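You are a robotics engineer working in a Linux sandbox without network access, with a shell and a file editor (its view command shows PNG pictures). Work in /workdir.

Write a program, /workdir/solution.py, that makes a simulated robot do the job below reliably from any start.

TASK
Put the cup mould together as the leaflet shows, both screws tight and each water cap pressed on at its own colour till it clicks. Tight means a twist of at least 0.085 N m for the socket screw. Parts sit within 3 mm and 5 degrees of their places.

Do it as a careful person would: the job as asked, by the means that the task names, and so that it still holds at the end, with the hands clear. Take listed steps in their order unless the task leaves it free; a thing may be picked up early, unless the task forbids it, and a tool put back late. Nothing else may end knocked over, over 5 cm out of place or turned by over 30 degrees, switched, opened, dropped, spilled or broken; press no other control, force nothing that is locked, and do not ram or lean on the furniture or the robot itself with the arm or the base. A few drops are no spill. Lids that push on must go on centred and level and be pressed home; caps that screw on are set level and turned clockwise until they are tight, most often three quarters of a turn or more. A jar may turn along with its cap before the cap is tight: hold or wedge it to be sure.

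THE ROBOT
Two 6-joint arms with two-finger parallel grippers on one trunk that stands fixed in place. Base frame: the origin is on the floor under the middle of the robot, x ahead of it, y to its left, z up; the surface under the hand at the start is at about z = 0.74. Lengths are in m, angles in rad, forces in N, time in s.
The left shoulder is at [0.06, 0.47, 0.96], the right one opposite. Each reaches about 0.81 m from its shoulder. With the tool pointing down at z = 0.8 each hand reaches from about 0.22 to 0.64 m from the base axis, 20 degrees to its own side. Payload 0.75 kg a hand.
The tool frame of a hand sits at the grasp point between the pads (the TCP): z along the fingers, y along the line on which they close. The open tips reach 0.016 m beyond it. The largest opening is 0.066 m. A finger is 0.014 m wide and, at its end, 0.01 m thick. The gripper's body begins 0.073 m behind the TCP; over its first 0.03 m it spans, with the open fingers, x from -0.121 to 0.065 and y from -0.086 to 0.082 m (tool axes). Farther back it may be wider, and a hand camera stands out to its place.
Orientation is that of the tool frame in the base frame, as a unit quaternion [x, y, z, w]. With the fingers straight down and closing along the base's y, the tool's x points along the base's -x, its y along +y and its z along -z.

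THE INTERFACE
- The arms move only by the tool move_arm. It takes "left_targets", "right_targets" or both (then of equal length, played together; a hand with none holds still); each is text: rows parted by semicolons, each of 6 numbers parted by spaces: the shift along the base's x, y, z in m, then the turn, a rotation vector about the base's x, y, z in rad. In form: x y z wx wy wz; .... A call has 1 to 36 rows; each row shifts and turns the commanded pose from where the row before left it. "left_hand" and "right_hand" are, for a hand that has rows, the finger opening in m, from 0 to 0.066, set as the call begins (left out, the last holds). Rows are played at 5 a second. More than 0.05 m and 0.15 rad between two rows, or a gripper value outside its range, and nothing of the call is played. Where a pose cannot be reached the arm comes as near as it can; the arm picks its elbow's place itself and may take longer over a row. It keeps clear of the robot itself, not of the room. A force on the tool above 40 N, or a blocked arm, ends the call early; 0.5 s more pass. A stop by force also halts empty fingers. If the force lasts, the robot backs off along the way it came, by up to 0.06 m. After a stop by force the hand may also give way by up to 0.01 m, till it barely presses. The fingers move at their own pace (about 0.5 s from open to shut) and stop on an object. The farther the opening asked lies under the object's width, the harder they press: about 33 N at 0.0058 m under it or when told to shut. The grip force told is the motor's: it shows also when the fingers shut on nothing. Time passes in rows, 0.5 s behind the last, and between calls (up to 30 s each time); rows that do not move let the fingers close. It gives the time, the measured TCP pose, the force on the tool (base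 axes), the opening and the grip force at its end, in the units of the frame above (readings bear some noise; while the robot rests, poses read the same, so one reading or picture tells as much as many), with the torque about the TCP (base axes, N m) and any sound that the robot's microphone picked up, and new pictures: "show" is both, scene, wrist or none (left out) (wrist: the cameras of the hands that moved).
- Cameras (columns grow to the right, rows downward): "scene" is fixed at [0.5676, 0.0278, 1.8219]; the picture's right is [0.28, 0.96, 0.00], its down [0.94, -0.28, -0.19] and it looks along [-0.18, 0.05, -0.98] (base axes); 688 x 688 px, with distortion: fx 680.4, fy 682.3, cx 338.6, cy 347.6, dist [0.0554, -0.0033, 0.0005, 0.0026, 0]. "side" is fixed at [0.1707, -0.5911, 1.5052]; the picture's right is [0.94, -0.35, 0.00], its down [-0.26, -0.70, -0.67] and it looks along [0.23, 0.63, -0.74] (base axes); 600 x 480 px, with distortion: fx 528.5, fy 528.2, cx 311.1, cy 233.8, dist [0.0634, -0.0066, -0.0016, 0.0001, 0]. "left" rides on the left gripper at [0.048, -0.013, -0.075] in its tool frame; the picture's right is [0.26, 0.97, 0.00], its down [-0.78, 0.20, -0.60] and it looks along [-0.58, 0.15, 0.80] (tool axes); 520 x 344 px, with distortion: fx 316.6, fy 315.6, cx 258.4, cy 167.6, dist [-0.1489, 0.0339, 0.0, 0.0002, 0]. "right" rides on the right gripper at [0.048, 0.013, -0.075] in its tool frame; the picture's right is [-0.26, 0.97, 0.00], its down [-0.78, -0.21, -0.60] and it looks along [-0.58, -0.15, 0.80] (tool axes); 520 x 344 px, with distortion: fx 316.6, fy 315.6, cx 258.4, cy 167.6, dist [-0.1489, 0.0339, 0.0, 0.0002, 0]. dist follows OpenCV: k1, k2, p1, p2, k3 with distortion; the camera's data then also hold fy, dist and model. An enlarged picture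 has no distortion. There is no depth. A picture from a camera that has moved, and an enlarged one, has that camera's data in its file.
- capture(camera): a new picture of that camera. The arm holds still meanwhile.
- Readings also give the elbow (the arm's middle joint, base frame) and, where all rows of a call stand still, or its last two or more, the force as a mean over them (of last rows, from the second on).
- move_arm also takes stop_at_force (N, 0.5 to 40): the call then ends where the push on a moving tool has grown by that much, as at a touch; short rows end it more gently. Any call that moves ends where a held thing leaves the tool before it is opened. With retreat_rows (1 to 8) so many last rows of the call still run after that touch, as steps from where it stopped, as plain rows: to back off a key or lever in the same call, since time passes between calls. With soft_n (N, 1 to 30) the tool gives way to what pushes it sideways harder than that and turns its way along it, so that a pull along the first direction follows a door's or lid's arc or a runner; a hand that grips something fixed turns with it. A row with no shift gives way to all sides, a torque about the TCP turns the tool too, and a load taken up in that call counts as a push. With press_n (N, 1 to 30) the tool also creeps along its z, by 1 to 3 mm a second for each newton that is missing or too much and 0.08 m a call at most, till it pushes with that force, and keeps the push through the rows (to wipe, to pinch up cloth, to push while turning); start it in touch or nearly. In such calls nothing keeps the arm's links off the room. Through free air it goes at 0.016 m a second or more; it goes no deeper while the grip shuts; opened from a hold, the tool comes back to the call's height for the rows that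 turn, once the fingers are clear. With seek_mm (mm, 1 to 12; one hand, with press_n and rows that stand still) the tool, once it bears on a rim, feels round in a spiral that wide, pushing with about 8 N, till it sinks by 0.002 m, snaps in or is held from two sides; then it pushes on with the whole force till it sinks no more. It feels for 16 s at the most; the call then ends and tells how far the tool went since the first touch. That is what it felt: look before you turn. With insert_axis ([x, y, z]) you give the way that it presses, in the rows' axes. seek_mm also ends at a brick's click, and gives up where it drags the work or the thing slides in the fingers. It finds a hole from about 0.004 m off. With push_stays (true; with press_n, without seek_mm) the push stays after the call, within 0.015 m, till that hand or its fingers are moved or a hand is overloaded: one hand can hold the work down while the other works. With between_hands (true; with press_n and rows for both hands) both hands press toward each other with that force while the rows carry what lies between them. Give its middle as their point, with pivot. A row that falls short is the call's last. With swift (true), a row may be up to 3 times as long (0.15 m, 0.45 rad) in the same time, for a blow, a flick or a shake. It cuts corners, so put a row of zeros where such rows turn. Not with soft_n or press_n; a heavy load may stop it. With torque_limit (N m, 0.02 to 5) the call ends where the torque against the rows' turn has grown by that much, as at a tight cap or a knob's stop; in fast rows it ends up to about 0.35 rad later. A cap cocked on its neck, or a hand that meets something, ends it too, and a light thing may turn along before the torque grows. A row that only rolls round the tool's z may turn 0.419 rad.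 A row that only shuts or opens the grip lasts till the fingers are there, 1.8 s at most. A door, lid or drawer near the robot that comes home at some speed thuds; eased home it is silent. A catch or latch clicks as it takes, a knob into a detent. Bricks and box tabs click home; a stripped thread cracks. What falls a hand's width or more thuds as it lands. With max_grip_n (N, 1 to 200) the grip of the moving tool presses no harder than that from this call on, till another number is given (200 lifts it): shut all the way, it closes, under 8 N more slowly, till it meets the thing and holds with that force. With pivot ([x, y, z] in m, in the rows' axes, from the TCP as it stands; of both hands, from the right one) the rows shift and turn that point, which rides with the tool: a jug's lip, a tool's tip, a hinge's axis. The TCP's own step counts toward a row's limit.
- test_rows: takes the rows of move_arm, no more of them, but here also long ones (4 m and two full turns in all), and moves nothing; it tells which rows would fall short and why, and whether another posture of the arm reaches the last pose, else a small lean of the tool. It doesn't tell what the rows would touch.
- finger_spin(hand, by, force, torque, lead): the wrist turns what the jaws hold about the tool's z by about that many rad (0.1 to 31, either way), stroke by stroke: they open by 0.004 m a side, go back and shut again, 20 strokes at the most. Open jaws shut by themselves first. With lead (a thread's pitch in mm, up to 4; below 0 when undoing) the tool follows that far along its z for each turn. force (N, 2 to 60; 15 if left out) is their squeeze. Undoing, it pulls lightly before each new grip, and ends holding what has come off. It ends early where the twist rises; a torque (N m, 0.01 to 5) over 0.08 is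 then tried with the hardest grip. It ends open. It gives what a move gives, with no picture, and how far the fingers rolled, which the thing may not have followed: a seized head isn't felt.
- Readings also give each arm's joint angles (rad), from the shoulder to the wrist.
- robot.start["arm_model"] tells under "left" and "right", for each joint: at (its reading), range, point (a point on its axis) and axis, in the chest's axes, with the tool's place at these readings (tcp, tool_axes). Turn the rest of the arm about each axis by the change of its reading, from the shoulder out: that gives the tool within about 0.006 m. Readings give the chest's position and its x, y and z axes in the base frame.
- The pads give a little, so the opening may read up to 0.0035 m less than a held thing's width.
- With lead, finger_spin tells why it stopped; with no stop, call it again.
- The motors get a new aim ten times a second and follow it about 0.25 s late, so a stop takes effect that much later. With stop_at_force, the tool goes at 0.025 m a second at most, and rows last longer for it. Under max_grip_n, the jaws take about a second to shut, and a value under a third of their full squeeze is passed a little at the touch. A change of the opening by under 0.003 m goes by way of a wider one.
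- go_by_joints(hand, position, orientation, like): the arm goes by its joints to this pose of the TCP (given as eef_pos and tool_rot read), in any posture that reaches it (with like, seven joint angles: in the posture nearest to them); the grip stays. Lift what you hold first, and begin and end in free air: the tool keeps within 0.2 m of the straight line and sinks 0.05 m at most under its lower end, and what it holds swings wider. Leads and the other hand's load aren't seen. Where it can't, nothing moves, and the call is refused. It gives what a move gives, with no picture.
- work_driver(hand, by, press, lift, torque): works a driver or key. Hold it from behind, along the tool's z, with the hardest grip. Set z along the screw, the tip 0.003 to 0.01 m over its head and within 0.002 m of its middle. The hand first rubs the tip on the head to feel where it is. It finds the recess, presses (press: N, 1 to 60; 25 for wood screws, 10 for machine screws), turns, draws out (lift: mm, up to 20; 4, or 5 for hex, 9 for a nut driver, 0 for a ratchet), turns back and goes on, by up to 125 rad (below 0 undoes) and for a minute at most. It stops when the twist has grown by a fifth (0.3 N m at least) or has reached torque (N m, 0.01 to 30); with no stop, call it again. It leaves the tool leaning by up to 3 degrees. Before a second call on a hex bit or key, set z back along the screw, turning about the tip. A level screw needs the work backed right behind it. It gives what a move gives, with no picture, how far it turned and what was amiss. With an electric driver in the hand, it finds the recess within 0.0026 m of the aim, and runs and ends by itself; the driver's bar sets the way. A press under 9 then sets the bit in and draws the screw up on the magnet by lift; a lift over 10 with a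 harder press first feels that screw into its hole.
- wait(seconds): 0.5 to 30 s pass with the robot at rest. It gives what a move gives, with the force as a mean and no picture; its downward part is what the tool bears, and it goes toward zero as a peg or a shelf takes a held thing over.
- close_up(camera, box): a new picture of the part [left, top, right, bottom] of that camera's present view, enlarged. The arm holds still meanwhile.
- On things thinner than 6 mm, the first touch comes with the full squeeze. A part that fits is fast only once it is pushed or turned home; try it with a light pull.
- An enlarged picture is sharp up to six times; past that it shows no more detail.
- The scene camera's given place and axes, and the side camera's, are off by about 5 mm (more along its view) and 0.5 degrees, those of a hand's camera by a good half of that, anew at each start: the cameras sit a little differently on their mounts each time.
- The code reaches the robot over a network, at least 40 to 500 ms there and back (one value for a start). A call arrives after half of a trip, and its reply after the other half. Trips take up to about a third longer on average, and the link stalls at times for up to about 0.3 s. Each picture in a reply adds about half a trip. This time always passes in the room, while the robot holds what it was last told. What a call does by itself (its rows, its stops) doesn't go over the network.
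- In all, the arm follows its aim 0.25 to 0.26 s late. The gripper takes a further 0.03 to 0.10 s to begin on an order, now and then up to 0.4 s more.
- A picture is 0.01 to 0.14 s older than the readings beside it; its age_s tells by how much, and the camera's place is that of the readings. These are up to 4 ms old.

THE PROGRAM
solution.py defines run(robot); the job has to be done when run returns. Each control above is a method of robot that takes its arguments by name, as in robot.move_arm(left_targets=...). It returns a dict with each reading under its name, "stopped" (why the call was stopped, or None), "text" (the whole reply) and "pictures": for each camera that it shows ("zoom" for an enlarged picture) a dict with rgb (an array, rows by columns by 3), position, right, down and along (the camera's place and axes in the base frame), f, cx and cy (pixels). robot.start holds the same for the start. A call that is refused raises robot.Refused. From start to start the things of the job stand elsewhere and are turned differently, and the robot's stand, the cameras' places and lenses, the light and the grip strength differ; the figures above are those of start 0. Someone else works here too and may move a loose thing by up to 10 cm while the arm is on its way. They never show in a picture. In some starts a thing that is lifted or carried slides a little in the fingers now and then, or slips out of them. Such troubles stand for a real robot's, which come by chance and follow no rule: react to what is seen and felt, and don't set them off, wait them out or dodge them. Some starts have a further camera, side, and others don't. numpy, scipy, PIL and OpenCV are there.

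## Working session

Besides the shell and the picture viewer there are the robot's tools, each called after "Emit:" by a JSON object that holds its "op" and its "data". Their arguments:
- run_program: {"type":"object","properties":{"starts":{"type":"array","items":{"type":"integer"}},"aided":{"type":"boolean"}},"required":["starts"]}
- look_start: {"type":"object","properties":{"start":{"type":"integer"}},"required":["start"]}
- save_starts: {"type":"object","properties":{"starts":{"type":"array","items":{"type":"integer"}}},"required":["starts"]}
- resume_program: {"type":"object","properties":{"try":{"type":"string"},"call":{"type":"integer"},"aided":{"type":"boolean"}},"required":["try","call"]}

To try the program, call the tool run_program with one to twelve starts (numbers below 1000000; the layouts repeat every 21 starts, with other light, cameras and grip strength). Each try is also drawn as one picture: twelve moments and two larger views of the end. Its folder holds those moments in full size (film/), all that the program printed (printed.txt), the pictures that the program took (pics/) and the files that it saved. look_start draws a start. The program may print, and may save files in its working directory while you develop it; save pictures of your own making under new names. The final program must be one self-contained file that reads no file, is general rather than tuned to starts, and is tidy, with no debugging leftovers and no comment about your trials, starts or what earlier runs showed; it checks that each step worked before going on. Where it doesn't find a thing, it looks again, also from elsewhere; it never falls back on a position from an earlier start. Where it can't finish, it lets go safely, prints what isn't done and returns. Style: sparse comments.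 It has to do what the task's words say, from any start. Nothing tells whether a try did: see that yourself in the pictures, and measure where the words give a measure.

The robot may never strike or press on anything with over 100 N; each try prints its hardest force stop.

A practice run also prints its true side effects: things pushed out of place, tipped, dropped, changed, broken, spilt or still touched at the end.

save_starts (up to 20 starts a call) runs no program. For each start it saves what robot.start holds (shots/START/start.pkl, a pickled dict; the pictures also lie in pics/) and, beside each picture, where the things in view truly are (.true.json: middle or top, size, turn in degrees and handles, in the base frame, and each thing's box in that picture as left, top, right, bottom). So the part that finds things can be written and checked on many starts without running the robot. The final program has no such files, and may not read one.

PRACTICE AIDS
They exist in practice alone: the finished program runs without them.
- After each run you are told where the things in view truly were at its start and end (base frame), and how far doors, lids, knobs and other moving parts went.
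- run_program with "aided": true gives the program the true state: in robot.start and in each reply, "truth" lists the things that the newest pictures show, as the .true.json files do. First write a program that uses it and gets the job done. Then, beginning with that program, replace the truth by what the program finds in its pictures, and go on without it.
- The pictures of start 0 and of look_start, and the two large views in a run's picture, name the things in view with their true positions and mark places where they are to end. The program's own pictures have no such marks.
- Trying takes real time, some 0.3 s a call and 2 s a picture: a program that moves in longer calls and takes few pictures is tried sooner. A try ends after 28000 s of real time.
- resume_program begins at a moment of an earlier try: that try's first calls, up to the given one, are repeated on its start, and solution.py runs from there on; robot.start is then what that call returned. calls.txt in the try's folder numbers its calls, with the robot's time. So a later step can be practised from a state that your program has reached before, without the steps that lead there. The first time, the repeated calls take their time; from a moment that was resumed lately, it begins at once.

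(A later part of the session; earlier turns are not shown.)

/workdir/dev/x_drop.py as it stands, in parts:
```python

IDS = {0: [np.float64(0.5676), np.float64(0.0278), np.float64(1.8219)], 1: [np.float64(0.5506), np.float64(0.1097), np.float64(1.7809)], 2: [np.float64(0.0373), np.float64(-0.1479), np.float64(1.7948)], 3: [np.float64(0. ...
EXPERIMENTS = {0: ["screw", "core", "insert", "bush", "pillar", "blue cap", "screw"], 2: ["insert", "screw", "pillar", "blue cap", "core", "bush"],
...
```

```bash
cd /workdir && cat src/plan.py src/order.py
```

```text
# For each kind: its width where it is held, the heights over its foot at which the fingertips may end,
# and the top of the band on which they bear (mm).
HOLD = {"core": (30, [22.5], 30), "ring": (38, [2.5], 9), "pillar": (12, [29, 41], 68), "stripper": (52, [2.5], 10),
        "cavity": (52, [12, 16], 28), "insert": (18, [29.8], 38), "runner": (52, [3], 14), "screw": (10, [16, 18.5], 23.5),
        "bush": (24, [15.5], 24.3), "collar": (48, [2.8], 10.8), "red cap": (22, [6], 17.5), "blue cap": (22, [6], 17.5),
        "head": (10, [18.7], 23.5)}
# A plate can also be held by the web between its two big holes.
WEB = {"stripper": 21.4, "cavity": 22.6, "runner": 41.7}
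PAD = np.array([(-6.1, 0, 0), (-0.9, 0, 15.3), (9.1, 0, 15.3), (12.1, 0, 0)]) * MM
LEANS = np.radians([0, 8, 15, 22, 29, 36, 41, 46, 50, 54])
LOOK_BACK = 0.055


def block_points(*sections, step):
    """Points on the skin of a body given by its sections, (y, x0, x1, z0, z1) in mm."""
    sections, P = np.array(sections, float), []
    ys = np.linspace(*sections[[0, -1], 0], 2 + int(np.ptp(sections[:, 0]) / step))
    for y in ys:
        x0, x1, z0, z1 = (np.interp(y, sections[:, 0], c) for c in sections.T[1:])
        xs, zs = (np.linspace(a, b, 2 + int((b - a) / step)) for a, b in ((x0, x1), (z0, z1)))
        P += [(x, y, z) for x in xs for z in zs if x in (x0, x1) or z in (z0, z1) or y in ys[[0, -1]]]
    return np.array(P) * MM


@lru_cache
def hand_points(side, opening, step=7):
    """Points on the hand's skin, in the tool frame: rail, camera, bracket with its strut, wrist and fingers."""
    camera = 13 if side == "right" else -13
    P = [block_points((-84, -21, 21, -104, -75), (-25, -32, 32, -104, -75), (25, -32, 32, -104, -75),
                      (84, -21, 21, -104, -75), step=step),
         block_points((camera - 12, 32, 66, -99, -74), (camera + 12, 32, 66, -99, -74), step=step),
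         block_points((-28, -120, -56, -138, -95), (28, -120, -56, -138, -95), step=1.5 * step),
         block_points((-15, -56, -32, -120, -95), (15, -56, -32, -120, -95), step=step),
         block_points((-33, -36, 36, -235, -104), (33, -36, 36, -235, -104), step=2 * step)]
    sections = np.array([(15.3, -0.9, 9.1, 0, 2.5), (-38, -19, 20, 4.5, 25), (-50, -28, 29, 6, 25), (-75, -24, 24, 6, 26)])
    for z in np.r_[15.3:-8:-0.4 * step, -10:-75:-step]:
        x0, x1, y0, y1 = (np.interp(-z, -sections[:, 0], c) for c in sections.T[1:])
        P.append(np.array([(x, s * (opening / MM / 2 + y), z) for x in np.linspace(x0, x1, 4) for y in (y0, y1)
                           for s in (1, -1)]) * MM)
    return np.vstack(P)


Hold = namedtuple("Hold", "cost lean tool width openings")


def holds(kind):
    """The ways to hold a part, each with the tool's pose in the part's frame."""
    width, heights, top = HOLD[kind]
    plate = kind in PLATES
    styles = [(0.5 * k, 0, width, height, (14, 9, 6), LEANS) for k, height in enumerate(heights)]
    if plate:
        styles.append((30, np.pi / 2, WEB[kind], top - 7, (10,), LEANS[:5]))
    out = []
    for cost, heading, width, height, margins, leans in styles:
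        for lean, shift in product(leans, (0,) if plate else (0, -0.002, 0.002, -0.0035, 0.0035)):
            R = tool_rot(0, lean)
            T = pose(R, [shift - R[0] @ PINCH, 0, height * MM - (PAD @ R[2]).min()])
            x, _, z = apply(T, PAD[::-1]).T
            bearing = top * MM - np.interp(0, np.maximum.accumulate(x), z)
            if bearing > 0.0028:
                out.append(Hold(cost + 5 * lean ** 2 + (shift / 0.0022) ** 2 + (0.004 / bearing) ** 2, lean,
                                pose(rz(heading)) @ T, width * MM, [(width + m) * MM for m in margins]))
    return out


def hold_at(cost, lean, x, z, width):
    R = tool_rot(0, lean)
    return Hold(cost, lean, pose(R, np.array([x, 0, z]) * MM - R @ PINCH), width * MM, [(width + m) * MM for m in (14, 9, 6)])


@lru_cache
def loose_holds(kind):
    """All manner of ways to hold a round part, across it or from end to end, so as to lay it down anew."""
    profile, out = SHAPES[kind][0].profile / MM, []
    radii, heights = profile[:profile[:, 1].argmax() + 1].T
    radius = partial(np.interp, xp=heights + 1e-6 * np.arange(len(heights)), fp=radii, left=0, right=0)
    for low, high, taper in zip(heights, heights[1:], np.abs(np.diff(radii))):
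        if high - low > 5 + 4 * taper:
            stations = np.linspace(low + 2.5, high - 2.5, min(int((high - low) / 8) + 1, 4)) if high - low > 8 else [(low + high) / 2]
            for z, lean, depth in product(stations, np.radians(np.arange(-180, 180, 12)), (-1, 1.5)):
                hold = hold_at(0.3 * (1.5 - depth) + 8 / radius(z) + taper, lean, depth * np.sin(lean), z, 2 * radius(z))
                P = apply(hold.tool, hand_points("left", hold.width + 0.0015, 3)) / MM
                if (np.hypot(*P[:, :2].T) > radius(P[:, 2])).all():
                    out.append(hold)
    if radii[0] == 0 and heights[-1] < 56:
        for side, depth in product((1, -1), (-1, 1.5)):
            hold = hold_at(6, 0, 0, -depth, heights[-1])
            out.append(hold._replace(tool=pose(rot((side * np.pi / 2, 0, 0)), heights[-1] / 2 * MM * UP) @ hold.tool,
                                     openings=[min(opening, OPEN) for opening in hold.openings]))
    if kind == "screw":
        # Close behind a wall, the very corners of the pads can still nip its head.
        for lean, tilt, corner in product(np.radians(np.arange(12, 55, 6)), (-0.35, 0, 0.35), (0.0085, 0.01)):
            R = rot((tilt, 0, 0)) @ tool_rot(0, lean)
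            out.append(Hold(5000 * corner - 30, lean, pose(R, 0.0208 * UP - R @ (corner, 0, 0.014)), 0.0105, [0.019, 0.016]))
    return out


def set_downs(kind):
    """The postures in which a part may be set down, each with a cost."""
    rests = [] if kind in (*PLATES, "ring", "collar") else [T for T in SHAPES[kind][0].rests() if T[2, 2] > -0.3]
    return [(0, np.eye(4))] + [(20, pose(rz(yaw)) @ T) for T in rests for yaw in np.arange(6) * np.pi / 3]


HOLDS = {kind: holds(kind) for kind in HOLD}
HOLDS["key"] = [hold_at(5 * lean ** 2, lean, 1.5, KEY - 10, 16) for lean in np.radians(np.arange(0, 67, 6))]
END_HOLDS = [hold_at(0, lean, -27, KEY - 10, 16) for lean in np.radians([48, 54, 60])]


def yaw_of(T):
    return np.arctan2(T[1, 0], T[0, 0])


def upright(yaw, foot):
    return pose(rz(yaw), foot)


CELL, FAR, UNIT = 0.003, 0.018, 0.00015
CORNER, CELLS = np.array([0.1, -0.75, TABLE - 0.006]), (270, 500, 92)


def in_units(gaps):
    return (np.clip(gaps, -FAR, FAR) / UNIT).round().astype(np.int8)


@lru_cache(60)
def imprint(solid, place):
    T = np.reshape(place, (4, 4))
    P = apply(T, solid.skin)
    lo, hi = (np.clip((p - CORNER) / CELL, 0, CELLS).astype(int) for p in (P.min(0) - FAR, P.max(0) + FAR + CELL))
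    box = tuple(map(slice, lo, hi))
    cells = CORNER + CELL * np.mgrid[box].reshape(3, -1).T
    return box, in_units(solid.gap(apply(inv(T), cells)).reshape(hi - lo))


class Room:
    """How far each place over the table lies from the nearest thing, up to FAR."""

    def __init__(self, bodies):
        self.bodies = bodies
        self.field = np.empty(CELLS, np.int8)
        self.field[:] = in_units(CORNER[2] - TABLE + CELL * np.arange(CELLS[2]))
        for solids, T in bodies:
            for box, gaps in (imprint(s, tuple(T.flat)) for s in solids):
                np.minimum(self.field[box], gaps, out=self.field[box])

    def gap(self, P):
        return UNIT * map_coordinates(self.field, np.moveaxis((P - CORNER) / CELL, -1, 0), float, order=1, mode="nearest")

    def rise(self, kind, foot):
        """How far a part must be lifted to pass over what stands near it."""
        reach = np.linalg.norm(SHAPES[kind][0].hi[:2]) + 0.03
        P = np.vstack([apply(T, s.skin) for solids, T in self.bodies for s in solids if solids is not SHAPES["leaflet"]])
        return max(P[np.hypot(*(P - foot)[:, :2].T) < reach, 2].max(initial=0) + 0.01 - foot[2], 0.025)


# `turn` is about the part's own axis. The empty hand comes or goes by `back` along its fingers;
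# `way` is the lift and the way back with the part.
Stance = namedtuple("Stance", "cost turn opening back way")
Plan = namedtuple("Plan", "cost arm hold take put")
NO_STANCE = Stance(np.inf, np.eye(4), OPEN, 0, (0, 0))
NO_PLAN = Plan(np.inf, None, None, None, None)
LOW_WAYS = [(0.005, 0.06), (0.02, 0.06), (0.005, 0.1), (0.02, 0.1), (0.005, 0.14)]


def strain(arm, poses):
    """A cost for an elbow that is nearly straight and a wrist that is little bent or far rolled."""
    q = arm.joints(poses)
    cost = (np.maximum(0.95 - q[..., 2], 0) / 0.3) ** 2 + (np.maximum(0.55 - q[..., 4], 0) / 0.2) ** 2 + q[..., 5] ** 2 / 3
    return np.where(arm.reaches(poses), cost, np.inf)


def crowding(room, P):
    """A cost for how near points come to things or, less so, to the table; infinite where they touch."""
    height, gaps = P[..., 2] - TABLE, room.gap(P)
    table = np.where(gaps > height - 0.0002, 0.003, 0)
    nearest = (gaps + table).min(-1)
    cost = np.maximum(0.01 / np.maximum(nearest + 0.001, 1e-4) - 0.6, 0) ** 2
    return np.where((nearest > 0.0004) & (height.min(-1) > 0.0012), cost, np.inf)


def good_enough(choices, rate):
    """The cost and the best of the choices, which are rated in turn till one is good; later ones cost more."""
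    best = (np.inf, choices[0])
    for k, choice in enumerate(choices):
        if best[0] > 1.5 * k + 0.5 or k == 0:
            best = min(best, (rate(choice) + 1.5 * k, choice), key=first)
    return best


def turns(kind, T, mould):
    """The turns about a part's own axis that make no matter, with a cost for each."""
    if kind == "key":
        offs = np.radians(np.tile(np.arange(-21, 22, 7), 2))
        return offs + np.repeat([0, np.pi], 7), 20 * offs ** 2
    if kind in PLATES:
        return np.array([0, np.pi]), 0
    return (yaw_of(mould) - yaw_of(T)) * (abs(T[2, 2]) > 0.99) + np.radians(np.arange(0, 360, 7.5)), 0


class Stances:
    """The ways for one hand to take a part from T, or to put it there."""

    def __init__(self, room, arm, kind, T, taking, holds=None):
        self.room, self.arm, self.kind, self.holds, self.known = room, arm, kind, holds or HOLDS[kind], {}
        rise = room.rise(kind, T[:3, 3])
        self.ways = [(rise, 0.0)] + (LOW_WAYS if taking else [])
        angles, extra = turns(kind, T, room.bodies[0][1])
        self.turns = np.array([pose(rz(a)) for a in angles])
        tools = T @ self.turns @ np.array([h.tool for h in self.holds])[:, None]
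        costs = extra + 40 * tools[..., 2, 1] ** 2 + [[3 * arm.mishaps[kind, hold.lean]] for hold in self.holds]
        high = tools.copy()
        high[..., 2, 3] = TRAVEL + 0.03
        fit = (tools[..., 2, 2] < -0.38) & (np.abs(tools[..., 2, 1]) < 0.55) & (arm.joints(high)[..., 4] > LOWEST[4])
        costs[~fit], T = np.inf, tools[fit]
        costs[fit] += strain(arm, np.array([T, raised(T, 0.025 if taking else rise), backed(T, LOOK_BACK)])).max(0)
        self.tools, self.costs, self.bounds = tools, costs, costs.copy()
        for h, hold in enumerate(self.holds):
            fit = costs[h] < np.inf
            if fit.any():
                P = apply_each(tools[h, fit], hand_points(arm.side, hold.openings[-1], 30))
                self.bounds[h, fit] += crowding(room, P)

    def best(self, h):
        """The best stance with hold h."""
        if h not in self.known:
            best = NO_STANCE
            for y in np.argsort(self.bounds[h])[:12]:
                if self.bounds[h, y] < best.cost - 0.5:
                    best = min(best, self.closely(h, y, best.cost - self.costs[h, y]), key=first)
            self.known[h] = best
        return self.known[h]

    def least(self):
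        """The cost of the best hold and stance."""
        costs, best = np.array([hold.cost for hold in self.holds]), np.inf
        bounds = costs + self.bounds.min(1)
        for h in np.argsort(bounds):
            if bounds[h] < 0.8 * best - 1:
                best = min(best, costs[h] + self.best(h).cost)
        return best

    def rate(self, poses, P):
        poses = np.array(poses)
        return crowding(self.room, apply_each(poses, P).reshape(-1, 3)) if self.arm.reaches(poses).all() else np.inf

    def closely(self, h, y, limit):
        arm, hold, tool = self.arm, self.holds[h], self.tools[h, y]
        skin = apply(inv(hold.tool), np.vstack([s.skin for s in SHAPES[self.kind]]))

        def loaded(way):
            poses = arm.way_up(tool, *way)
            free = len(spaced(way[0])) - 1
            part = self.room.gap(apply_each(np.array(poses[free:]), skin)).min()
            return self.rate(poses[1:], hand_points(arm.side, hold.width)) if part > 0.0025 else np.inf

        near = [backed(tool, d) for d in (0, 0.012, 0.03)]
        cost, opening = good_enough(hold.openings, lambda o: self.rate(near, hand_points(arm.side, o)))
        if cost >= limit:
            return NO_STANCE
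        far, back = good_enough((LOOK_BACK, 0.1, 0.14),
                                lambda d: self.rate(arm.way_up(tool, 0, d)[3:], hand_points(arm.side, opening)))
        if far >= limit:
            return NO_STANCE
        out, way = good_enough(self.ways, loaded)
        return Stance(self.costs[h, y] + max(cost, far, out), self.turns[y], opening, back, way)


def carry(takes, puts, best=NO_PLAN):
    """The best plan that joins the two, if it beats the one given."""
    bounds = np.array([hold.cost for hold in takes.holds]) + takes.bounds.min(1) + 1.5 * puts.bounds.min(1)
    for h in np.argsort(bounds):
        if bounds[h] < 0.85 * best.cost - 0.5 and takes.best(h).cost < np.inf:
            hold, take, put = takes.holds[h], takes.best(h), puts.best(h)
            best = min(best, Plan(hold.cost + take.cost + 1.5 * put.cost, takes.arm, hold, take, put), key=first)
    return best


def stroke(room, arm, hold, foot, step, least, most):
    """The cost and the falling headings of the best stroke about the upright through foot; its sizes are in degrees."""
    yaws, best = np.radians(np.arange(360, -360, -step)), (np.inf, None)
    tools = np.array([upright(yaw, foot) for yaw in yaws]) @ hold.tool
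    strains = strain(arm, np.array([tools, raised(tools, 0.02)])).max(0)
    fit = strains < 4
    if fit.any():
        P = hand_points(arm.side, hold.openings[0], 14)
        fit[fit] = room.gap(apply_each(tools[fit], P[P[:, 2] < 0])).min(1) > 0.005
    for n in range(round(least / step), round(most / step) + 1, 2):
        for i in np.flatnonzero(np.convolve(fit, np.ones(n + 1), "valid") > n):
            best = min(best, (hold.cost + 300 / (n * step) + strains[i:i + n + 1].mean(), yaws[i:i + n + 1]), key=first)
    return best


# In the leaflet's order: the part, its places (mm, the mould's axes), the height of its foot there,
# and the height at which it meets a rim on the way down.
Step = namedtuple("Step", "kind places foot rim")
STEPS = [Step("core", [(30, 0), (-30, 0)], 12, 32),
         Step("ring", [(30, 0), (-30, 0)], 32, 54),
         Step("pillar", [(72, 0), (-72, 0)], 12, 32),
         Step("stripper", [(0, 0)], 32, 82),
         Step("cavity", [(0, 0)], 42, 82),
         Step("insert", [(30, 0), (-30, 0)], 42, 70),
         Step("runner", [(0, 0)], 70, 82),
         Step("screw", [(57, 17), (-57, -17)], 70, 84),
         Step("bush", [(0, 0)], 70.5, 84),
         Step("collar", [(0, 0)], 84, 96),
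         Step("red cap", [(112, -36)], 12, 28),
         Step("blue cap", [(-112, -36)], 12, 28)]
STAGE = {step.kind: k for k, step in enumerate(STEPS)}
SCREW_HOME, SCREW = 0.066, 0.024
DETOUR = 30
Move = namedtuple("Move", "thing plan goal final")


class Planner:
    """Chooses the next move: a part into the mould, or to a handier spot on the table."""

    def __init__(self, world, arms):
        self.world, self.arms, self.times, self.laid = world, arms, {}, []
        feet = np.vstack([apply(t.T, s.skin) for t in world.things if t.kind != "leaflet" for s in t.solids])
        self.table = ConvexHull(feet[:, :2]).equations

    def waiting(self, kind=None):
        return [t for t in self.world.things if t.loose and not t.placed and kind in (None, t.kind)]

    def goals(self, kind):
        """The places for this kind that are still empty."""
        step, side = STEPS[STAGE[kind]], (self.world.red_side if "cap" in kind else 1, 1)
        goals = [self.world.one("base").T @ pose(p=np.r_[np.multiply(place, side), step.foot] * MM) for place in step.places]
        filled = [t.T[:2, 3] for t in self.world.things if t.placed and t.kind == kind]
        return [G for G in goals if all(np.linalg.norm(p - G[:2, 3]) > 0.01 for p in filled)]

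    def foreseen(self, stage, *but):
        """The bodies as they will stand when that step begins."""
        stay = [t.body for t in self.world.things if t not in but and (t.placed or STAGE.get(t.kind, stage) >= stage)]
        return stay + [(SHAPES[step.kind], G) for step in STEPS[:stage] for G in self.goals(step.kind)]

    def stances(self, bodies, kind, T, taking):
        room = Room(bodies)
        return [Stances(room, arm, kind, T, taking) for arm in self.arms]

    def take_cost(self, thing, bodies):
        return min(s.least() for s in self.stances(bodies, thing.kind, thing.T, True))

    def time_for(self, thing, stage):
        """The step at which the part is best picked up: the growing mould may bar the way to it later."""
        if thing not in self.times:
            own = STAGE[thing.kind]
            costs = {own: self.take_cost(thing, self.foreseen(own, thing))}
            if costs[own] > DETOUR:
                for k in range(own - 1, stage - 1, -1):
                    costs[k] = DETOUR + self.take_cost(thing, self.foreseen(k, thing))
            self.times[thing] = min(costs, key=costs.get)
            log("   time for", thing.kind, {k: round(c) if c < 1e9 else c for k, c in costs.items()}) if len(costs) > 1 else 0  #D
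        return self.times[thing]

    def direct(self, thing, goal, bodies):
        """The best plan to carry the part to its goal, and the cost of doing so directly or by a detour."""
        takes, puts = self.stances(bodies, thing.kind, thing.T, True), self.stances(bodies, thing.kind, goal, False)
        plan = NO_PLAN
        for pair in zip(takes, puts):
            plan = carry(*pair, plan)
        if plan.cost < DETOUR:
            return plan, plan.cost
        return plan, min(plan.cost, DETOUR + min(s.least() for s in takes) + 1.5 * min(s.least() for s in puts))

    def spots(self, kind, bodies, arms, distance=0.54):
        """Free places on the table, those first that are roomy and handy for these arms."""
        if kind == "key":
            return [upright(yaw, p) for p in self.world.rack_holes() for yaw in np.arange(6) * np.pi / 6]
        points = np.array([(x, y, TABLE) for x in np.arange(*AREA[:, 0], 0.02) for y in np.arange(*AREA[:, 1], 0.02)])
        yaws = np.radians(np.arange(0, 180, 30)) if kind in PLATES else [0]
        poses = np.array([upright(yaw, p) for p in points for yaw in yaws])
        skin = SHAPES[kind][0].skin
        P = apply_each(poses, skin[::1 + len(skin) // 60])
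        inside = np.all([(P[..., :2] @ side[:2]).max(1) < -side[2] for side in self.table], 0)
        poses, clear = poses[inside], gap(P[inside], bodies, 0.08).min(1)
        costs = ((0.08 - clear) / 0.025) ** 2
        for arm in arms:
            d = (poses[:, :3, 3] - SHOULDER[arm.side]) * (1, 1, 0)
            costs += ((np.linalg.norm(d, axis=1) - distance) / 0.09) ** 2
            if kind in PLATES:
                costs += 2 * (1 - ((d * poses[:, :3, 0]).sum(1) ** 2 / (d * d).sum(1)))
        out = []
        for T in poses[np.argsort(costs)][clear[np.argsort(costs)] > 0.012]:
            if all(np.linalg.norm((T - U)[:3, 3]) > 0.035 or abs(wrap(yaw_of(T) - yaw_of(U))) > 0.6 for U in out):
                out.append(T)
                if len(out) == 12:
                    break
        return out

    def detour(self, thing, goal):
        """The best move to a spot from which the part can be taken to its goal when its time comes."""
        kind, best, least = thing.kind, None, np.inf
        now, then = self.world.bodies(thing), self.foreseen(STAGE[kind], thing)
        room, later = Room(now), Room(then)
        for takes, puts in product(self.stances(now, kind, thing.T, True), self.stances(then, kind, goal, False)):
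            bound = takes.least() + 1.5 * puts.least()
            for spot in self.spots(kind, now, (takes.arm, puts.arm)) if bound < least else ():
                if bound + 4 < least:
                    plan = carry(takes, Stances(room, takes.arm, kind, spot, False))
                    if plan.cost < least:
                        cost = plan.cost + carry(Stances(later, puts.arm, kind, spot, True), puts).cost
                        if cost < least:
                            best, least = Move(thing, plan, spot, False), cost
        return best

    def lay_anew(self, thing):
        """A move that sets a round part down, by any hold that will do, where the usual holds can take it."""
        kind, bodies, best, least = thing.kind, self.world.bodies(thing), None, np.inf
        room, holds = Room(bodies), loose_holds(kind)
        for arm in self.arms:
            takes = Stances(room, arm, kind, thing.T, True, holds)
            bound = takes.least()
            for (extra, posture), spot in product(set_downs(kind), self.spots(kind, bodies, [arm], 0.44)[:8]):
                if bound + extra + 10 < least:
                    T = spot @ posture
                    then = extra + Stances(room, arm, kind, T, True).least()
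                    if bound + then < least:
                        plan = carry(takes, Stances(room, arm, kind, T, False, holds))
                        if plan.cost + then < least:
                            best, least = Move(thing, plan, T, False), plan.cost + then
        return best

    def aside(self, thing):
        moves = (self.detour(thing, goal) for goal in self.goals(thing.kind))
        return next((move for move in moves if move), None)

    def next_move(self, stage):
        kind = STEPS[stage].kind
        for thing in self.waiting():
            if thing.kind != kind and self.time_for(thing, stage) <= stage:
                self.times[thing] = STAGE[thing.kind]
                move = self.aside(thing)
                if move:
                    return move
        things, goals, options = self.waiting(kind), self.goals(kind), []
        for (i, thing), (j, goal) in product(enumerate(things), enumerate(goals)):
            plan, cost = self.direct(thing, goal, self.world.bodies(thing))
            then = 0
            if cost < np.inf and len(things) == len(goals) == 2:
                then = self.direct(things[1 - i], goals[1 - j], [*self.world.bodies(*things), (thing.solids, goal)])[1]
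            options.append((cost + min(then, 500), cost, Move(thing, plan, goal, True)))
        for _, cost, move in sorted(options, key=first):
            if move.thing.round and cost > (2 if move.thing.fallen else 4) * DETOUR and move.thing not in self.laid:
                self.laid.append(move.thing)
                move = self.lay_anew(move.thing) or move
                if not move.final:
                    return move
            detour = self.detour(move.thing, move.goal) if cost < move.plan.cost else None
            if detour or move.plan.cost < np.inf:
                return detour or move
        for thing, other in product(things, self.waiting()):
            if 0 < np.linalg.norm(other.middle - thing.middle) < 0.15:
                move = self.take_cost(thing, self.world.bodies(thing, other)) < np.inf and self.aside(other)
                if move:
                    return move
        raise Trouble(f"no way to reach the {kind}" if things else f"the {kind} is not in sight")

    def refuge(self, arm):
        """A stance and a spot for setting down what the hand holds."""
        kind, bodies = arm.load.kind, self.world.bodies(arm.load)
        room, found = Room(bodies), []
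        for (extra, posture), (k, spot) in product(set_downs(kind), enumerate(self.spots(kind, bodies, [arm]))):
            stance = Stances(room, arm, kind, spot @ posture, False, [arm.hold]).best(0)
            found.append((stance.cost + extra + 0.3 * k, stance, spot @ posture))
        if not found or min(found, key=first)[0] == np.inf:
            raise Trouble(f"no room to set the {kind} down")
        return min(found, key=first)[1:]

    def strokes(self, screw):
        """The arm, hold and falling headings that give the longest stroke with a good bite on the screw's head."""
        room, foot = Room(self.world.bodies(screw)), [*screw.T[:2, 3], TABLE + SCREW_HOME]
        found = [(*stroke(room, arm, hold, foot, 7.5, 45, 180), arm, hold) for arm, hold in product(self.arms, HOLDS["head"])]
        cost, yaws, arm, hold = min(found, key=first)
        if cost == np.inf:
            raise Trouble("no way to turn the screw")
        return arm, hold, yaws

    def key_stroke(self, arm, hold, screw):
        room = Room(self.world.bodies(self.world.one("key")))
        return stroke(room, arm, hold, [*screw.T[:2, 3], TABLE + SCREW_HOME + SCREW], 2.5, 70, 110)

    def key_plans(self, screws):
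        """The plan to take the key from its holder and, if the other hand must work it, the plan to take it over."""
        key, best = self.world.one("key"), (np.inf,)
        room = Room(self.world.bodies(key))
        for arm, other in (self.arms, self.arms[::-1]):
            takes = Stances(room, arm, "key", key.T, True)
            ends = Stances(room, other, "key", key.T, True, END_HOLDS)
            for h, hold in enumerate(takes.holds):
                cost = sum(self.key_stroke(arm, hold, screw)[0] for screw in screws)
                if cost < best[0]:
                    take = takes.best(h)
                    best = min(best, (cost + take.cost, Plan(0, arm, hold, take, take), None), key=first)
                for e, end in enumerate(END_HOLDS):
                    fetch = ends.best(e)
                    if hold.lean + end.lean > 1.75 and cost + fetch.cost + DETOUR < best[0]:
                        best = (cost + fetch.cost + DETOUR, Plan(0, other, end, fetch, fetch), (arm, hold))
        if best[0] == np.inf:
            raise Trouble("no way to work the key")
        return best[1:]

    def meeting(self, giver, taker, hold):
        """The key's pose, in the giver's terms, in which the two hands meet at most ease."""
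        heading, height = -np.sign(SHOULDER[giver.side][1]) * np.pi / 2, TRAVEL + 0.036 - giver.hold.tool[2, 3]
        places = grid((X, 0.1, 0.025), (Y, 0.1, 0.025)) + (0.38, 0, height)
        poses = np.array([upright(heading + turn, p) for p in places for turn in (-0.3, -0.15, 0, 0.15, 0.3)])
        tools = ((giver, poses @ giver.hold.tool), (taker, poses @ HALF_TURN @ hold.tool))
        return poses[sum(strain(arm, T) + strain(arm, backed(T, LOOK_BACK)) for arm, T in tools).argmin()]
```

```bash
cd /workdir && cat src/parts.py
```

```text
SCREW_HOLE = (57, 17)
NIPPLE = (112, -36)
KEY, KEY_FOOT, HOLDER = 108, 4, 45
MASS = {"stripper": 0.15, "cavity": 0.4, "runner": 0.25}
SHEET = [(-210, 0, 10), (210, 0, 10), (210, 145, 267), (-210, 145, 267)]
SHAPES = {
    "core": [Turned(solid((10.8, 0), (12, 1.2), (12, 20), (15, 20), (15, 30), (14, 30), (10.8, 52), (9, 54)))],
    "ring": [Turned([(16.5, 0), (17.9, 0), (19, 1.1), (19, 8.9), (17.9, 10), (16.5, 10), (15.4, 8.9), (15.4, 1.1),
                     (16.5, 0)])],
    "pillar": [Turned(solid((4.5, 0), (6, 1.5), (6, 68), (4.5, 70)))],
    "insert": [Turned(solid((17.7, 0), (19, 1.3), (19, 27.3), (18.5, 27.8), (9, 27.8), (9, 38), (7.5, 40)))],
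    "screw": [Turned(solid((2.3, 0), (3, 0.7), (3, 18), (5, 18), (5, 23.5), (4.5, 24)), [(3.3, 24)])],
    "bush": [Turned(solid((4.9, 0), (6, 1.1), (6, 13.5), (12, 13.5), (12, 24.3), (10.8, 25.5)), [(2.9, 25.5)])],
    "collar": [Turned([(13.6, 0), (22.8, 0), (24, 1.2), (24, 10.8), (22.8, 12), (13.6, 12), (12.4, 10.8), (12.4, 1.2),
                       (13.6, 0)])],
    **dict.fromkeys(("red cap", "blue cap"), [Turned(solid((10.9, 0), (10.9, 17.5), (9.5, 17.5), (9.5, 23.6), (6.5, 27)))]),
    "stripper": [slab(170, 52, 0, 10, pair(72, 0, 13.5) + pair(30, 0, 39.6))],
    "cavity": [slab(170, 52, 0, 28, pair(72, 0, 12.9) + pair(30, 0, 38.4) + pair(*SCREW_HOLE, 5.8))],
    "runner": [slab(170, 52, 0, 14, pair(72, 0, 12.8) + pair(30, 0, 19.3) + pair(*SCREW_HOLE, 6.7) + [(0, 0, 12.4)])],
    "base": [slab(180, 64, 12, 32, pair(72, 0, 12.4) + pair(30, 0, 24.4), foot=False),
             bevelled(269.6, 115.8, 0, 12.15, 1.1, [(s * NIPPLE[0], NIPPLE[1], 33.9) for s in (1, -1)]),
             *[Turned(solid((4.45, 12), (4.45, 27), (3.4, 28)), at=(s * NIPPLE[0], NIPPLE[1], 0)) for s in (1, -1)],
             *[Turned(solid((4.55, 13.9), (2, 14)), at=(s * x, y, 0)) for s in (1, -1)
               for x, y in ((120, 44), (60, -47))]],
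    "rack": [slab(230, 28, 2.5, 26, [(-100, 0, 13.8), (-55, 0, 13.8), (-10, 0, 13.6), (35, 0, 7.2), (75, 0, 7.2)],
                  foot=False), slab(254, 28, 0, 2.5, foot=False)],
    "holder": [slab(32, 32, 3, HOLDER, [(0, 0, 8)]), slab(56, 32, 0, 3, marks=pair(21.4, 0, 7), foot=False)],
    "key": [pebble((80.2, 16, 20), KEY - 10, 3.75), smooth([*hexagon(4.85, 0)[1:], *hexagon(4.85, KEY - 20)[1:]])],
    "leaflet": [Hull(SHEET + [(x, 150, 0) for x, _, _ in SHEET[:2]] + [(x, -4, 0) for x, _, _ in SHEET[:2]],
                     sides(SHEET))],
}
THREADED = [Turned(SHAPES["screw"][0].profile / MM, [(3.3, 24), *((3, z) for z in np.arange(1.5, 17, 2.2))])]
SOCKET = [socket(5.2, 20.4, 24, 6.6)]


def fingers(opening, margin=0.0):
    """Both fingers in the tool frame; with a margin they only serve to hide things."""
    out = []
    for s in (1, -1):
        def rim(x0, x1, y0, y1, z):
            corners = ((x1 + margin, y0 - margin), (x0 - margin, y0 - margin), (x0 - margin, y1 + margin),
                       (x1 + margin, y1 + margin))
            return [np.array((x, s * (opening / MM / 2 + y), z)) for x, y in corners]
        tip, mid = rim(-0.9, 9.1, 0, 1.3, 15.3 + margin), rim(-19, 19.6, 4.7, 24.7, -38)
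        lines = [(a, a + (b - a) * k) for a, b, k in zip(tip, mid, (0.8, 1, 0.1, 0.6))] + [tip[:2]]
        out.append(Hull(tip + mid, lines))
        if margin:
            out.append(Hull(mid + rim(-25, 26, 5.5, 24, -44) + rim(-28, 29, 6, 24, -50) + rim(-28, 29, 6, 24, -58)
                            + rim(-22, 22, 6, 26, -75)))
    return out


[ctx9] key 80x16x20 r3.75, len 108, foot 4, hex AF4.85; socket countersunk 6.6, AF5.2, depth 3.6; heading = truth yaw mod 60. dev/ed.py has sub/between helpers
```

```bash
cd /workdir && dev/L 024_start37 | grep -n "screw right\|screw left\|time for" | head -8 | cut -c1-250; n=$(dev/L 024_start37 | grep -n "screw right\|screw left" | head -1 | cut -d: -f1); dev/L 024_start37 | sed -n "$n,$((n+14))p" | cut -c1-250; echo; for s in 20 27 30 34 36 37 38 39 40 54; do echo == $s; dev/L 024_start$s | grep -A14 "] screw \(right\|left\)" | grep "] screw \|room\|at grasp\|gripped\|not settled" | sed 's/np.float64//g; s/^\[[^]]*\] //' | cut -c1-150 | head -12; done
```

```text
97:[35 p20 108s 217r 45c] time for screw {7: inf, 6: inf, 5: inf, 4: inf, 3: inf, 2: inf, 1: inf, 0: inf}
503:[431 p117 864s 843r 113c] screw left 22.0 [(np.float64(1.0), np.float64(-1.19), 0.024, 0.055, 0.036, 0.0), (np.float64(1.5), np.float64(0.79), 0.024, 0.055, 0.025, 0.0)] [0.5531 0.0263 0.74 ] [0.4433 0.0774 0.81 ] True
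583:[523 p142 1044s 1042r 138c] screw left 36.0 [(np.float64(12.6), np.float64(-0.41), 0.019, 0.055, 0.036, 0.0), (np.float64(5.6), np.float64(-0.93), 0.019, 0.055, 0.025, 0.0)] [0.6173 0.0102 0.74 ] [0.48 0.34 0.74] False
[431 p117 864s 843r 113c] screw left 22.0 [(np.float64(1.0), np.float64(-1.19), 0.024, 0.055, 0.036, 0.0), (np.float64(1.5), np.float64(0.79), 0.024, 0.055, 0.025, 0.0)] [0.5531 0.0263 0.74 ] [0.4433 0.0774 0.81 ] True
[433 p118 870s 846r 113c] locate 409 0.82 [-0.7 -0.8 -0.4 1.7 -3.1 2.2] 3.6
[433 p118 870s 846r 113c] seen screw 0.67 [ 0.8 0.1 -0. ]
[435 p119 873s 849r 114c] locate 356 0.79 [ 0. 0.2 -0.8 -0.3 2.8 1.7] 3.6
[435 p119 873s 849r 114c] seen screw 0.66 [-0.1 -0.8 -0. ]
[435 p119 873s 849r 114c] room 4.0 4.0 [0. 0. 0.]
[440 p119 882s 853r 114c] at grasp [ 0.1 0.4 0.8 1.8 -3.3 6. ]
[441 p119 882s 853r 114c] gripped 0.0076 26.7 [ 0.9 0.2 1.5 1.2 -6.1 7.6]
[442 p119 887s 857r 114c] lifted 0.0076 [12.9, -9.6, 0.6]
[443 p120 887s 858r 114c] wide 0.34 0.62 [-0.3 1. -0.7 -8.2 -3.5 -0.1]
[443 p120 887s 858r 114c] in hand 0.62 [-0.78 0.08 -0.72] [ 0.01 -0.51 -0. ]
[445 p121 891s 861r 114c] in hand 0.71 [-0.74 0.16 -0.47] [ 0.01 -1.27 0. ]
[445 p121 891s 861r 115c] locate 525 0.88 [ 0.6 -0.6 0.6 3.2 -2.9 3.6] 2.7
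[445 p121 891s 861r 115c] top 0.93 [0.07 0.1 ]
[446 p121 893s 864r 116c] posts 66 [array([-0.27, 0.03, 0.13]), array([-0.04, -0.22, 0.13])]

== 20
screw right 15.0 [((0.2), (1.31), 0.024, 0.055, 0.034, 0.0), ((1.5), (2.62), 0.024, 0.055, 0.025, 0.0)] [ 0.4851 -0.0297 0.74 ] [0.3843 0.0449 0.81 ] 
room 4.0 4.0 [0. 0. 0.]
at grasp [ 0.5 -0. 1.4 -1.7 -4.2 -8.2]
gripped 0.0084 32.7 [ 1.4 0.2 1.5 -0.6 -8.5 -8.2]
screw right 22.0 [((0.2), (1.31), 0.024, 0.055, 0.036, 0.0), ((1.5), (2.36), 0.024, 0.055, 0.025, 0.0)] [0.4888 0.0005 0.74 ] [ 0.4184 -0.0691 0.81 ] 
room 4.0 4.0 [0. 0. 0.]
at grasp [ 0.6 0.3 0.3 18.9 -0.4 7.3]
gripped 0.0082 32.4 [-0.1 0.9 0.2 17.5 -1.6 10. ]
== 27
screw left 8.0 [((0.6), (-0.65), 0.024, 0.055, 0.036, 0.0), ((1.5), (0.92), 0.024, 0.055, 0.025, 0.0)] [0.5445 0.0976 0.74 ] [0.4371 0.1283 0.81 ] Tru
room 4.0 4.0 [0. 0. 0.]
at grasp [ 0.2 -0.7 -0.9 -1.9 -5.1 -0.1]
gripped 0.0087 30.9 [-0.3 -0.3 -1. -0.1 -2.7 -0.1]
screw left 36.0 [((1.4), (-0.52), 0.024, 0.055, 0.036, 0.0), ((1.7), (1.05), 0.024, 0.055, 0.025, 0.0)] [0.6348 0.055 0.74 ] [0.4711 0.0144 0.81 ] Tru
room 4.0 4.0 [0. 0. 0.]
at grasp [-0.3 -0.1 0. -2.2 -5.8 -5.1]
gripped 0.0076 31.1 [-0.6 -0.5 -0. -3.2 -4.7 -7.1]
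== 30
screw right 36.0 [((1.5), (0.65), 0.024, 0.055, 0.025, 0.0), ((1.5), (2.49), 0.024, 0.055, 0.025, 0.0)] [ 0.6665 -0.0849 0.74 ] [0.4542 0.078 0.81 ] T
room 4.0 4.0 [0. 0. 0.]
at grasp [-1. -0.8 -0.2 2.3 -1.4 5.1]
gripped 0.0077 33.6 [-0.3 -1.1 0.6 0.7 -4.6 4.1]
screw right 15.0 [((0.0), (0.52), 0.024, 0.055, 0.025, 0.0), ((1.5), (2.36), 0.024, 0.055, 0.025, 0.0)] [ 0.4966 -0.1976 0.74 ] [ 0.4881 -0.036 0.81 ]
room 4.0 4.0 [0. 0. 0.]
at grasp [ 0.3 -0.1 0.1 -1.4 0.6 0.8]
gripped 0.009 32.2 [-0.2 0.6 0.1 1.9 3. 1.1]
== 34
== 36
screw right 22.0 [((0.4), (1.18), 0.024, 0.055, 0.034, 0.0), ((1.5), (2.49), 0.024, 0.055, 0.025, 0.0)] [ 0.5378 -0.1041 0.74 ] [0.4436 0.0365 0.81 ] 
room 4.0 4.0 [0. 0. 0.]
at grasp [ 0. 0.6 0.4 -3.3 -8.6 -2.7]
gripped 0.0086 33.0 [ -0.5 1. 0.2 -6.1 -10.2 0.2]
screw right 15.0 [((4.9), (0.0), 0.024, 0.055, 0.036, 0.0), ((1.5), (2.36), 0.024, 0.055, 0.025, 0.0)] [ 0.5767 -0.0961 0.74 ] [ 0.4777 -0.0775 0.81 ]
room 3.0 4.0 [-1. -0. -0.3]
NOTE not settled [-0.2 1.9 4.6 13.4 0.2 8.8]
at grasp [-1.1 0.3 -0.5 -2. 2.8 -0.1]
gripped 0.0079 33.0 [-1.6 0.4 1.9 -7.2 3. -1.5]
== 37
screw left 22.0 [((1.0), (-1.19), 0.024, 0.055, 0.036, 0.0), ((1.5), (0.79), 0.024, 0.055, 0.025, 0.0)] [0.5531 0.0263 0.74 ] [0.4433 0.0774 0.81 ] Tr
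room 4.0 4.0 [0. 0. 0.]
at grasp [ 0.1 0.4 0.8 1.8 -3.3 6. ]
gripped 0.0076 26.7 [ 0.9 0.2 1.5 1.2 -6.1 7.6]
screw left 36.0 [((12.6), (-0.41), 0.019, 0.055, 0.036, 0.0), ((5.6), (-0.93), 0.019, 0.055, 0.025, 0.0)] [0.6173 0.0102 0.74 ] [0.48 0.34 0.74] False
room 0.8 3.7 [ 2.6 -2.3 2.9]
at grasp [-0.1 0.7 -0.6 10.1 9.9 -2.5]
gripped 0.0 21.0 [ 0.1 0.6 -0.8 6.4 9.3 -3.1]
== 38
screw right 15.0 [((0.1), (0.26), 0.024, 0.055, 0.055, 0.0), ((1.5), (2.36), 0.024, 0.055, 0.025, 0.0)] [ 0.544 -0.179 0.74 ] [ 0.4733 -0.0284 0.81 ] 
room 4.0 4.0 [0. 0. 0.]
at grasp [ 0.6 0.5 -0.1 8.8 -6.8 2.6]
gripped 0.0089 32.7 [ 0.2 0.5 0.2 7. -4. 6.9]
screw left 8.0 [((0.6), (-0.52), 0.024, 0.055, 0.025, 0.0), ((1.5), (0.79), 0.024, 0.055, 0.025, 0.0)] [0.5366 0.1029 0.74 ] [0.4392 0.0855 0.81 ] Tru
room 4.0 4.0 [0. 0. 0.]
at grasp [ 0.1 0.1 -0.2 4.7 3.8 0.9]
gripped 0.0085 33.2 [ 0.5 -0.7 0.5 1.3 2.6 1.4]
== 39
screw left 22.0 [((14.0), (-0.8), 0.016, 0.055, 0.036, 0.0), ((1.5), (0.92), 0.024, 0.055, 0.025, 0.0)] [0.6209 0.0931 0.74 ] [0.5289 0.0748 0.81 ] Tr
room 1.3 3.0 [-2.6 2.6 -1.5]
screw left 8.0 [((0.4), (-0.53), 0.024, 0.055, 0.036, 0.0), ((1.5), (1.05), 0.024, 0.055, 0.025, 0.0)] [0.6041 0.1883 0.74 ] [0.496 0.1892 0.81 ] True
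room 4.0 4.0 [0. 0. 0.]
at grasp [ 0.8 -1.1 1.1 -2.9 -3.3 1.6]
gripped 0.0001 22.9 [ 2.5 -1.1 3.5 -1.8 -9.5 0.5]
screw left 29.0 [((20.9), (-1.06), 0.016, 0.055, 0.036, 0.0), ((1.8), (1.44), 0.024, 0.055, 0.025, 0.0)] [0.6212 0.0924 0.74 ] [0.496 0.1892 0.81 ] Tr
room 0.7 2.0 [-1.3 0.3 -0.5]
screw left 41.0 [((4.7), (0.0), 0.019, 0.055, 0.033, 0.0), ((8.0), (0.39), 0.024, 0.055, 0.025, 0.0)] [0.6083 0.1868 0.7429] [0.5289 0.0748 0.81 ] Tru
room 2.9 3.6 [-1. -0. 0.]
NOTE not settled [ 2.4 2.6 1.5 5.8 -20.3 8.1]
NOTE not settled [ 2.5 3.1 1.6 -2.1 -14.8 30.4]
== 40
screw right 22.0 [((0.2), (1.05), 0.024, 0.055, 0.025, 0.0), ((1.5), (2.36), 0.024, 0.055, 0.025, 0.0)] [ 0.5365 -0.0507 0.74 ] [ 0.4702 -0.0223 0.81 
room 4.0 4.0 [0. 0. 0.]
at grasp [-0.1 0.4 -0.3 9.6 -4.9 0.9]
gripped 0.0088 26.9 [-0.9 0.5 -0.4 10.2 -0.8 0.5]
screw right 50.0 [((4.5), (0.4), 0.024, 0.055, 0.025, 0.0), ((2.1), (2.09), 0.024, 0.055, 0.025, 0.0)] [ 0.6499 -0.0429 0.74 ] [0.4359 0.0916 0.81 ] T
room 4.0 4.0 [0. 0. 0.]
at grasp [ 0.9 -0.7 0.1 14.5 -23.2 3.4]
gripped 0.0078 26.6 [ 0.6 0.7 0.8 12.3 -28.8 8.8]
== 54
screw right 46.0 [((1.1), (0.39), 0.024, 0.055, 0.025, 0.0), ((2.1), (3.01), 0.024, 0.055, 0.025, 0.0)] [ 0.6615 -0.0639 0.74 ] [0.4429 0.0339 0.81 ] 
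room 4.0 4.0 [0. 0. 0.]
at grasp [-0.3 1.1 -0.3 13.2 11.4 17.4]
gripped 0.0079 33.1 [-0.5 1.3 -0.5 12.9 12.2 19.5]
screw right 15.0 [((1.1), (-0.0), 0.024, 0.055, 0.036, 0.0), ((1.5), (2.36), 0.024, 0.055, 0.025, 0.0)] [ 0.5704 -0.1266 0.74 ] [ 0.4766 -0.0802 0.81 
room 4.0 4.0 [0. 0. 0.]
at grasp [-0.5 -0.3 -0.6 -5.1 0.8 3.7]
gripped 0.0086 33.2 [ -0.9 -1.4 -0.7 -10.5 2.9 3.8]
```

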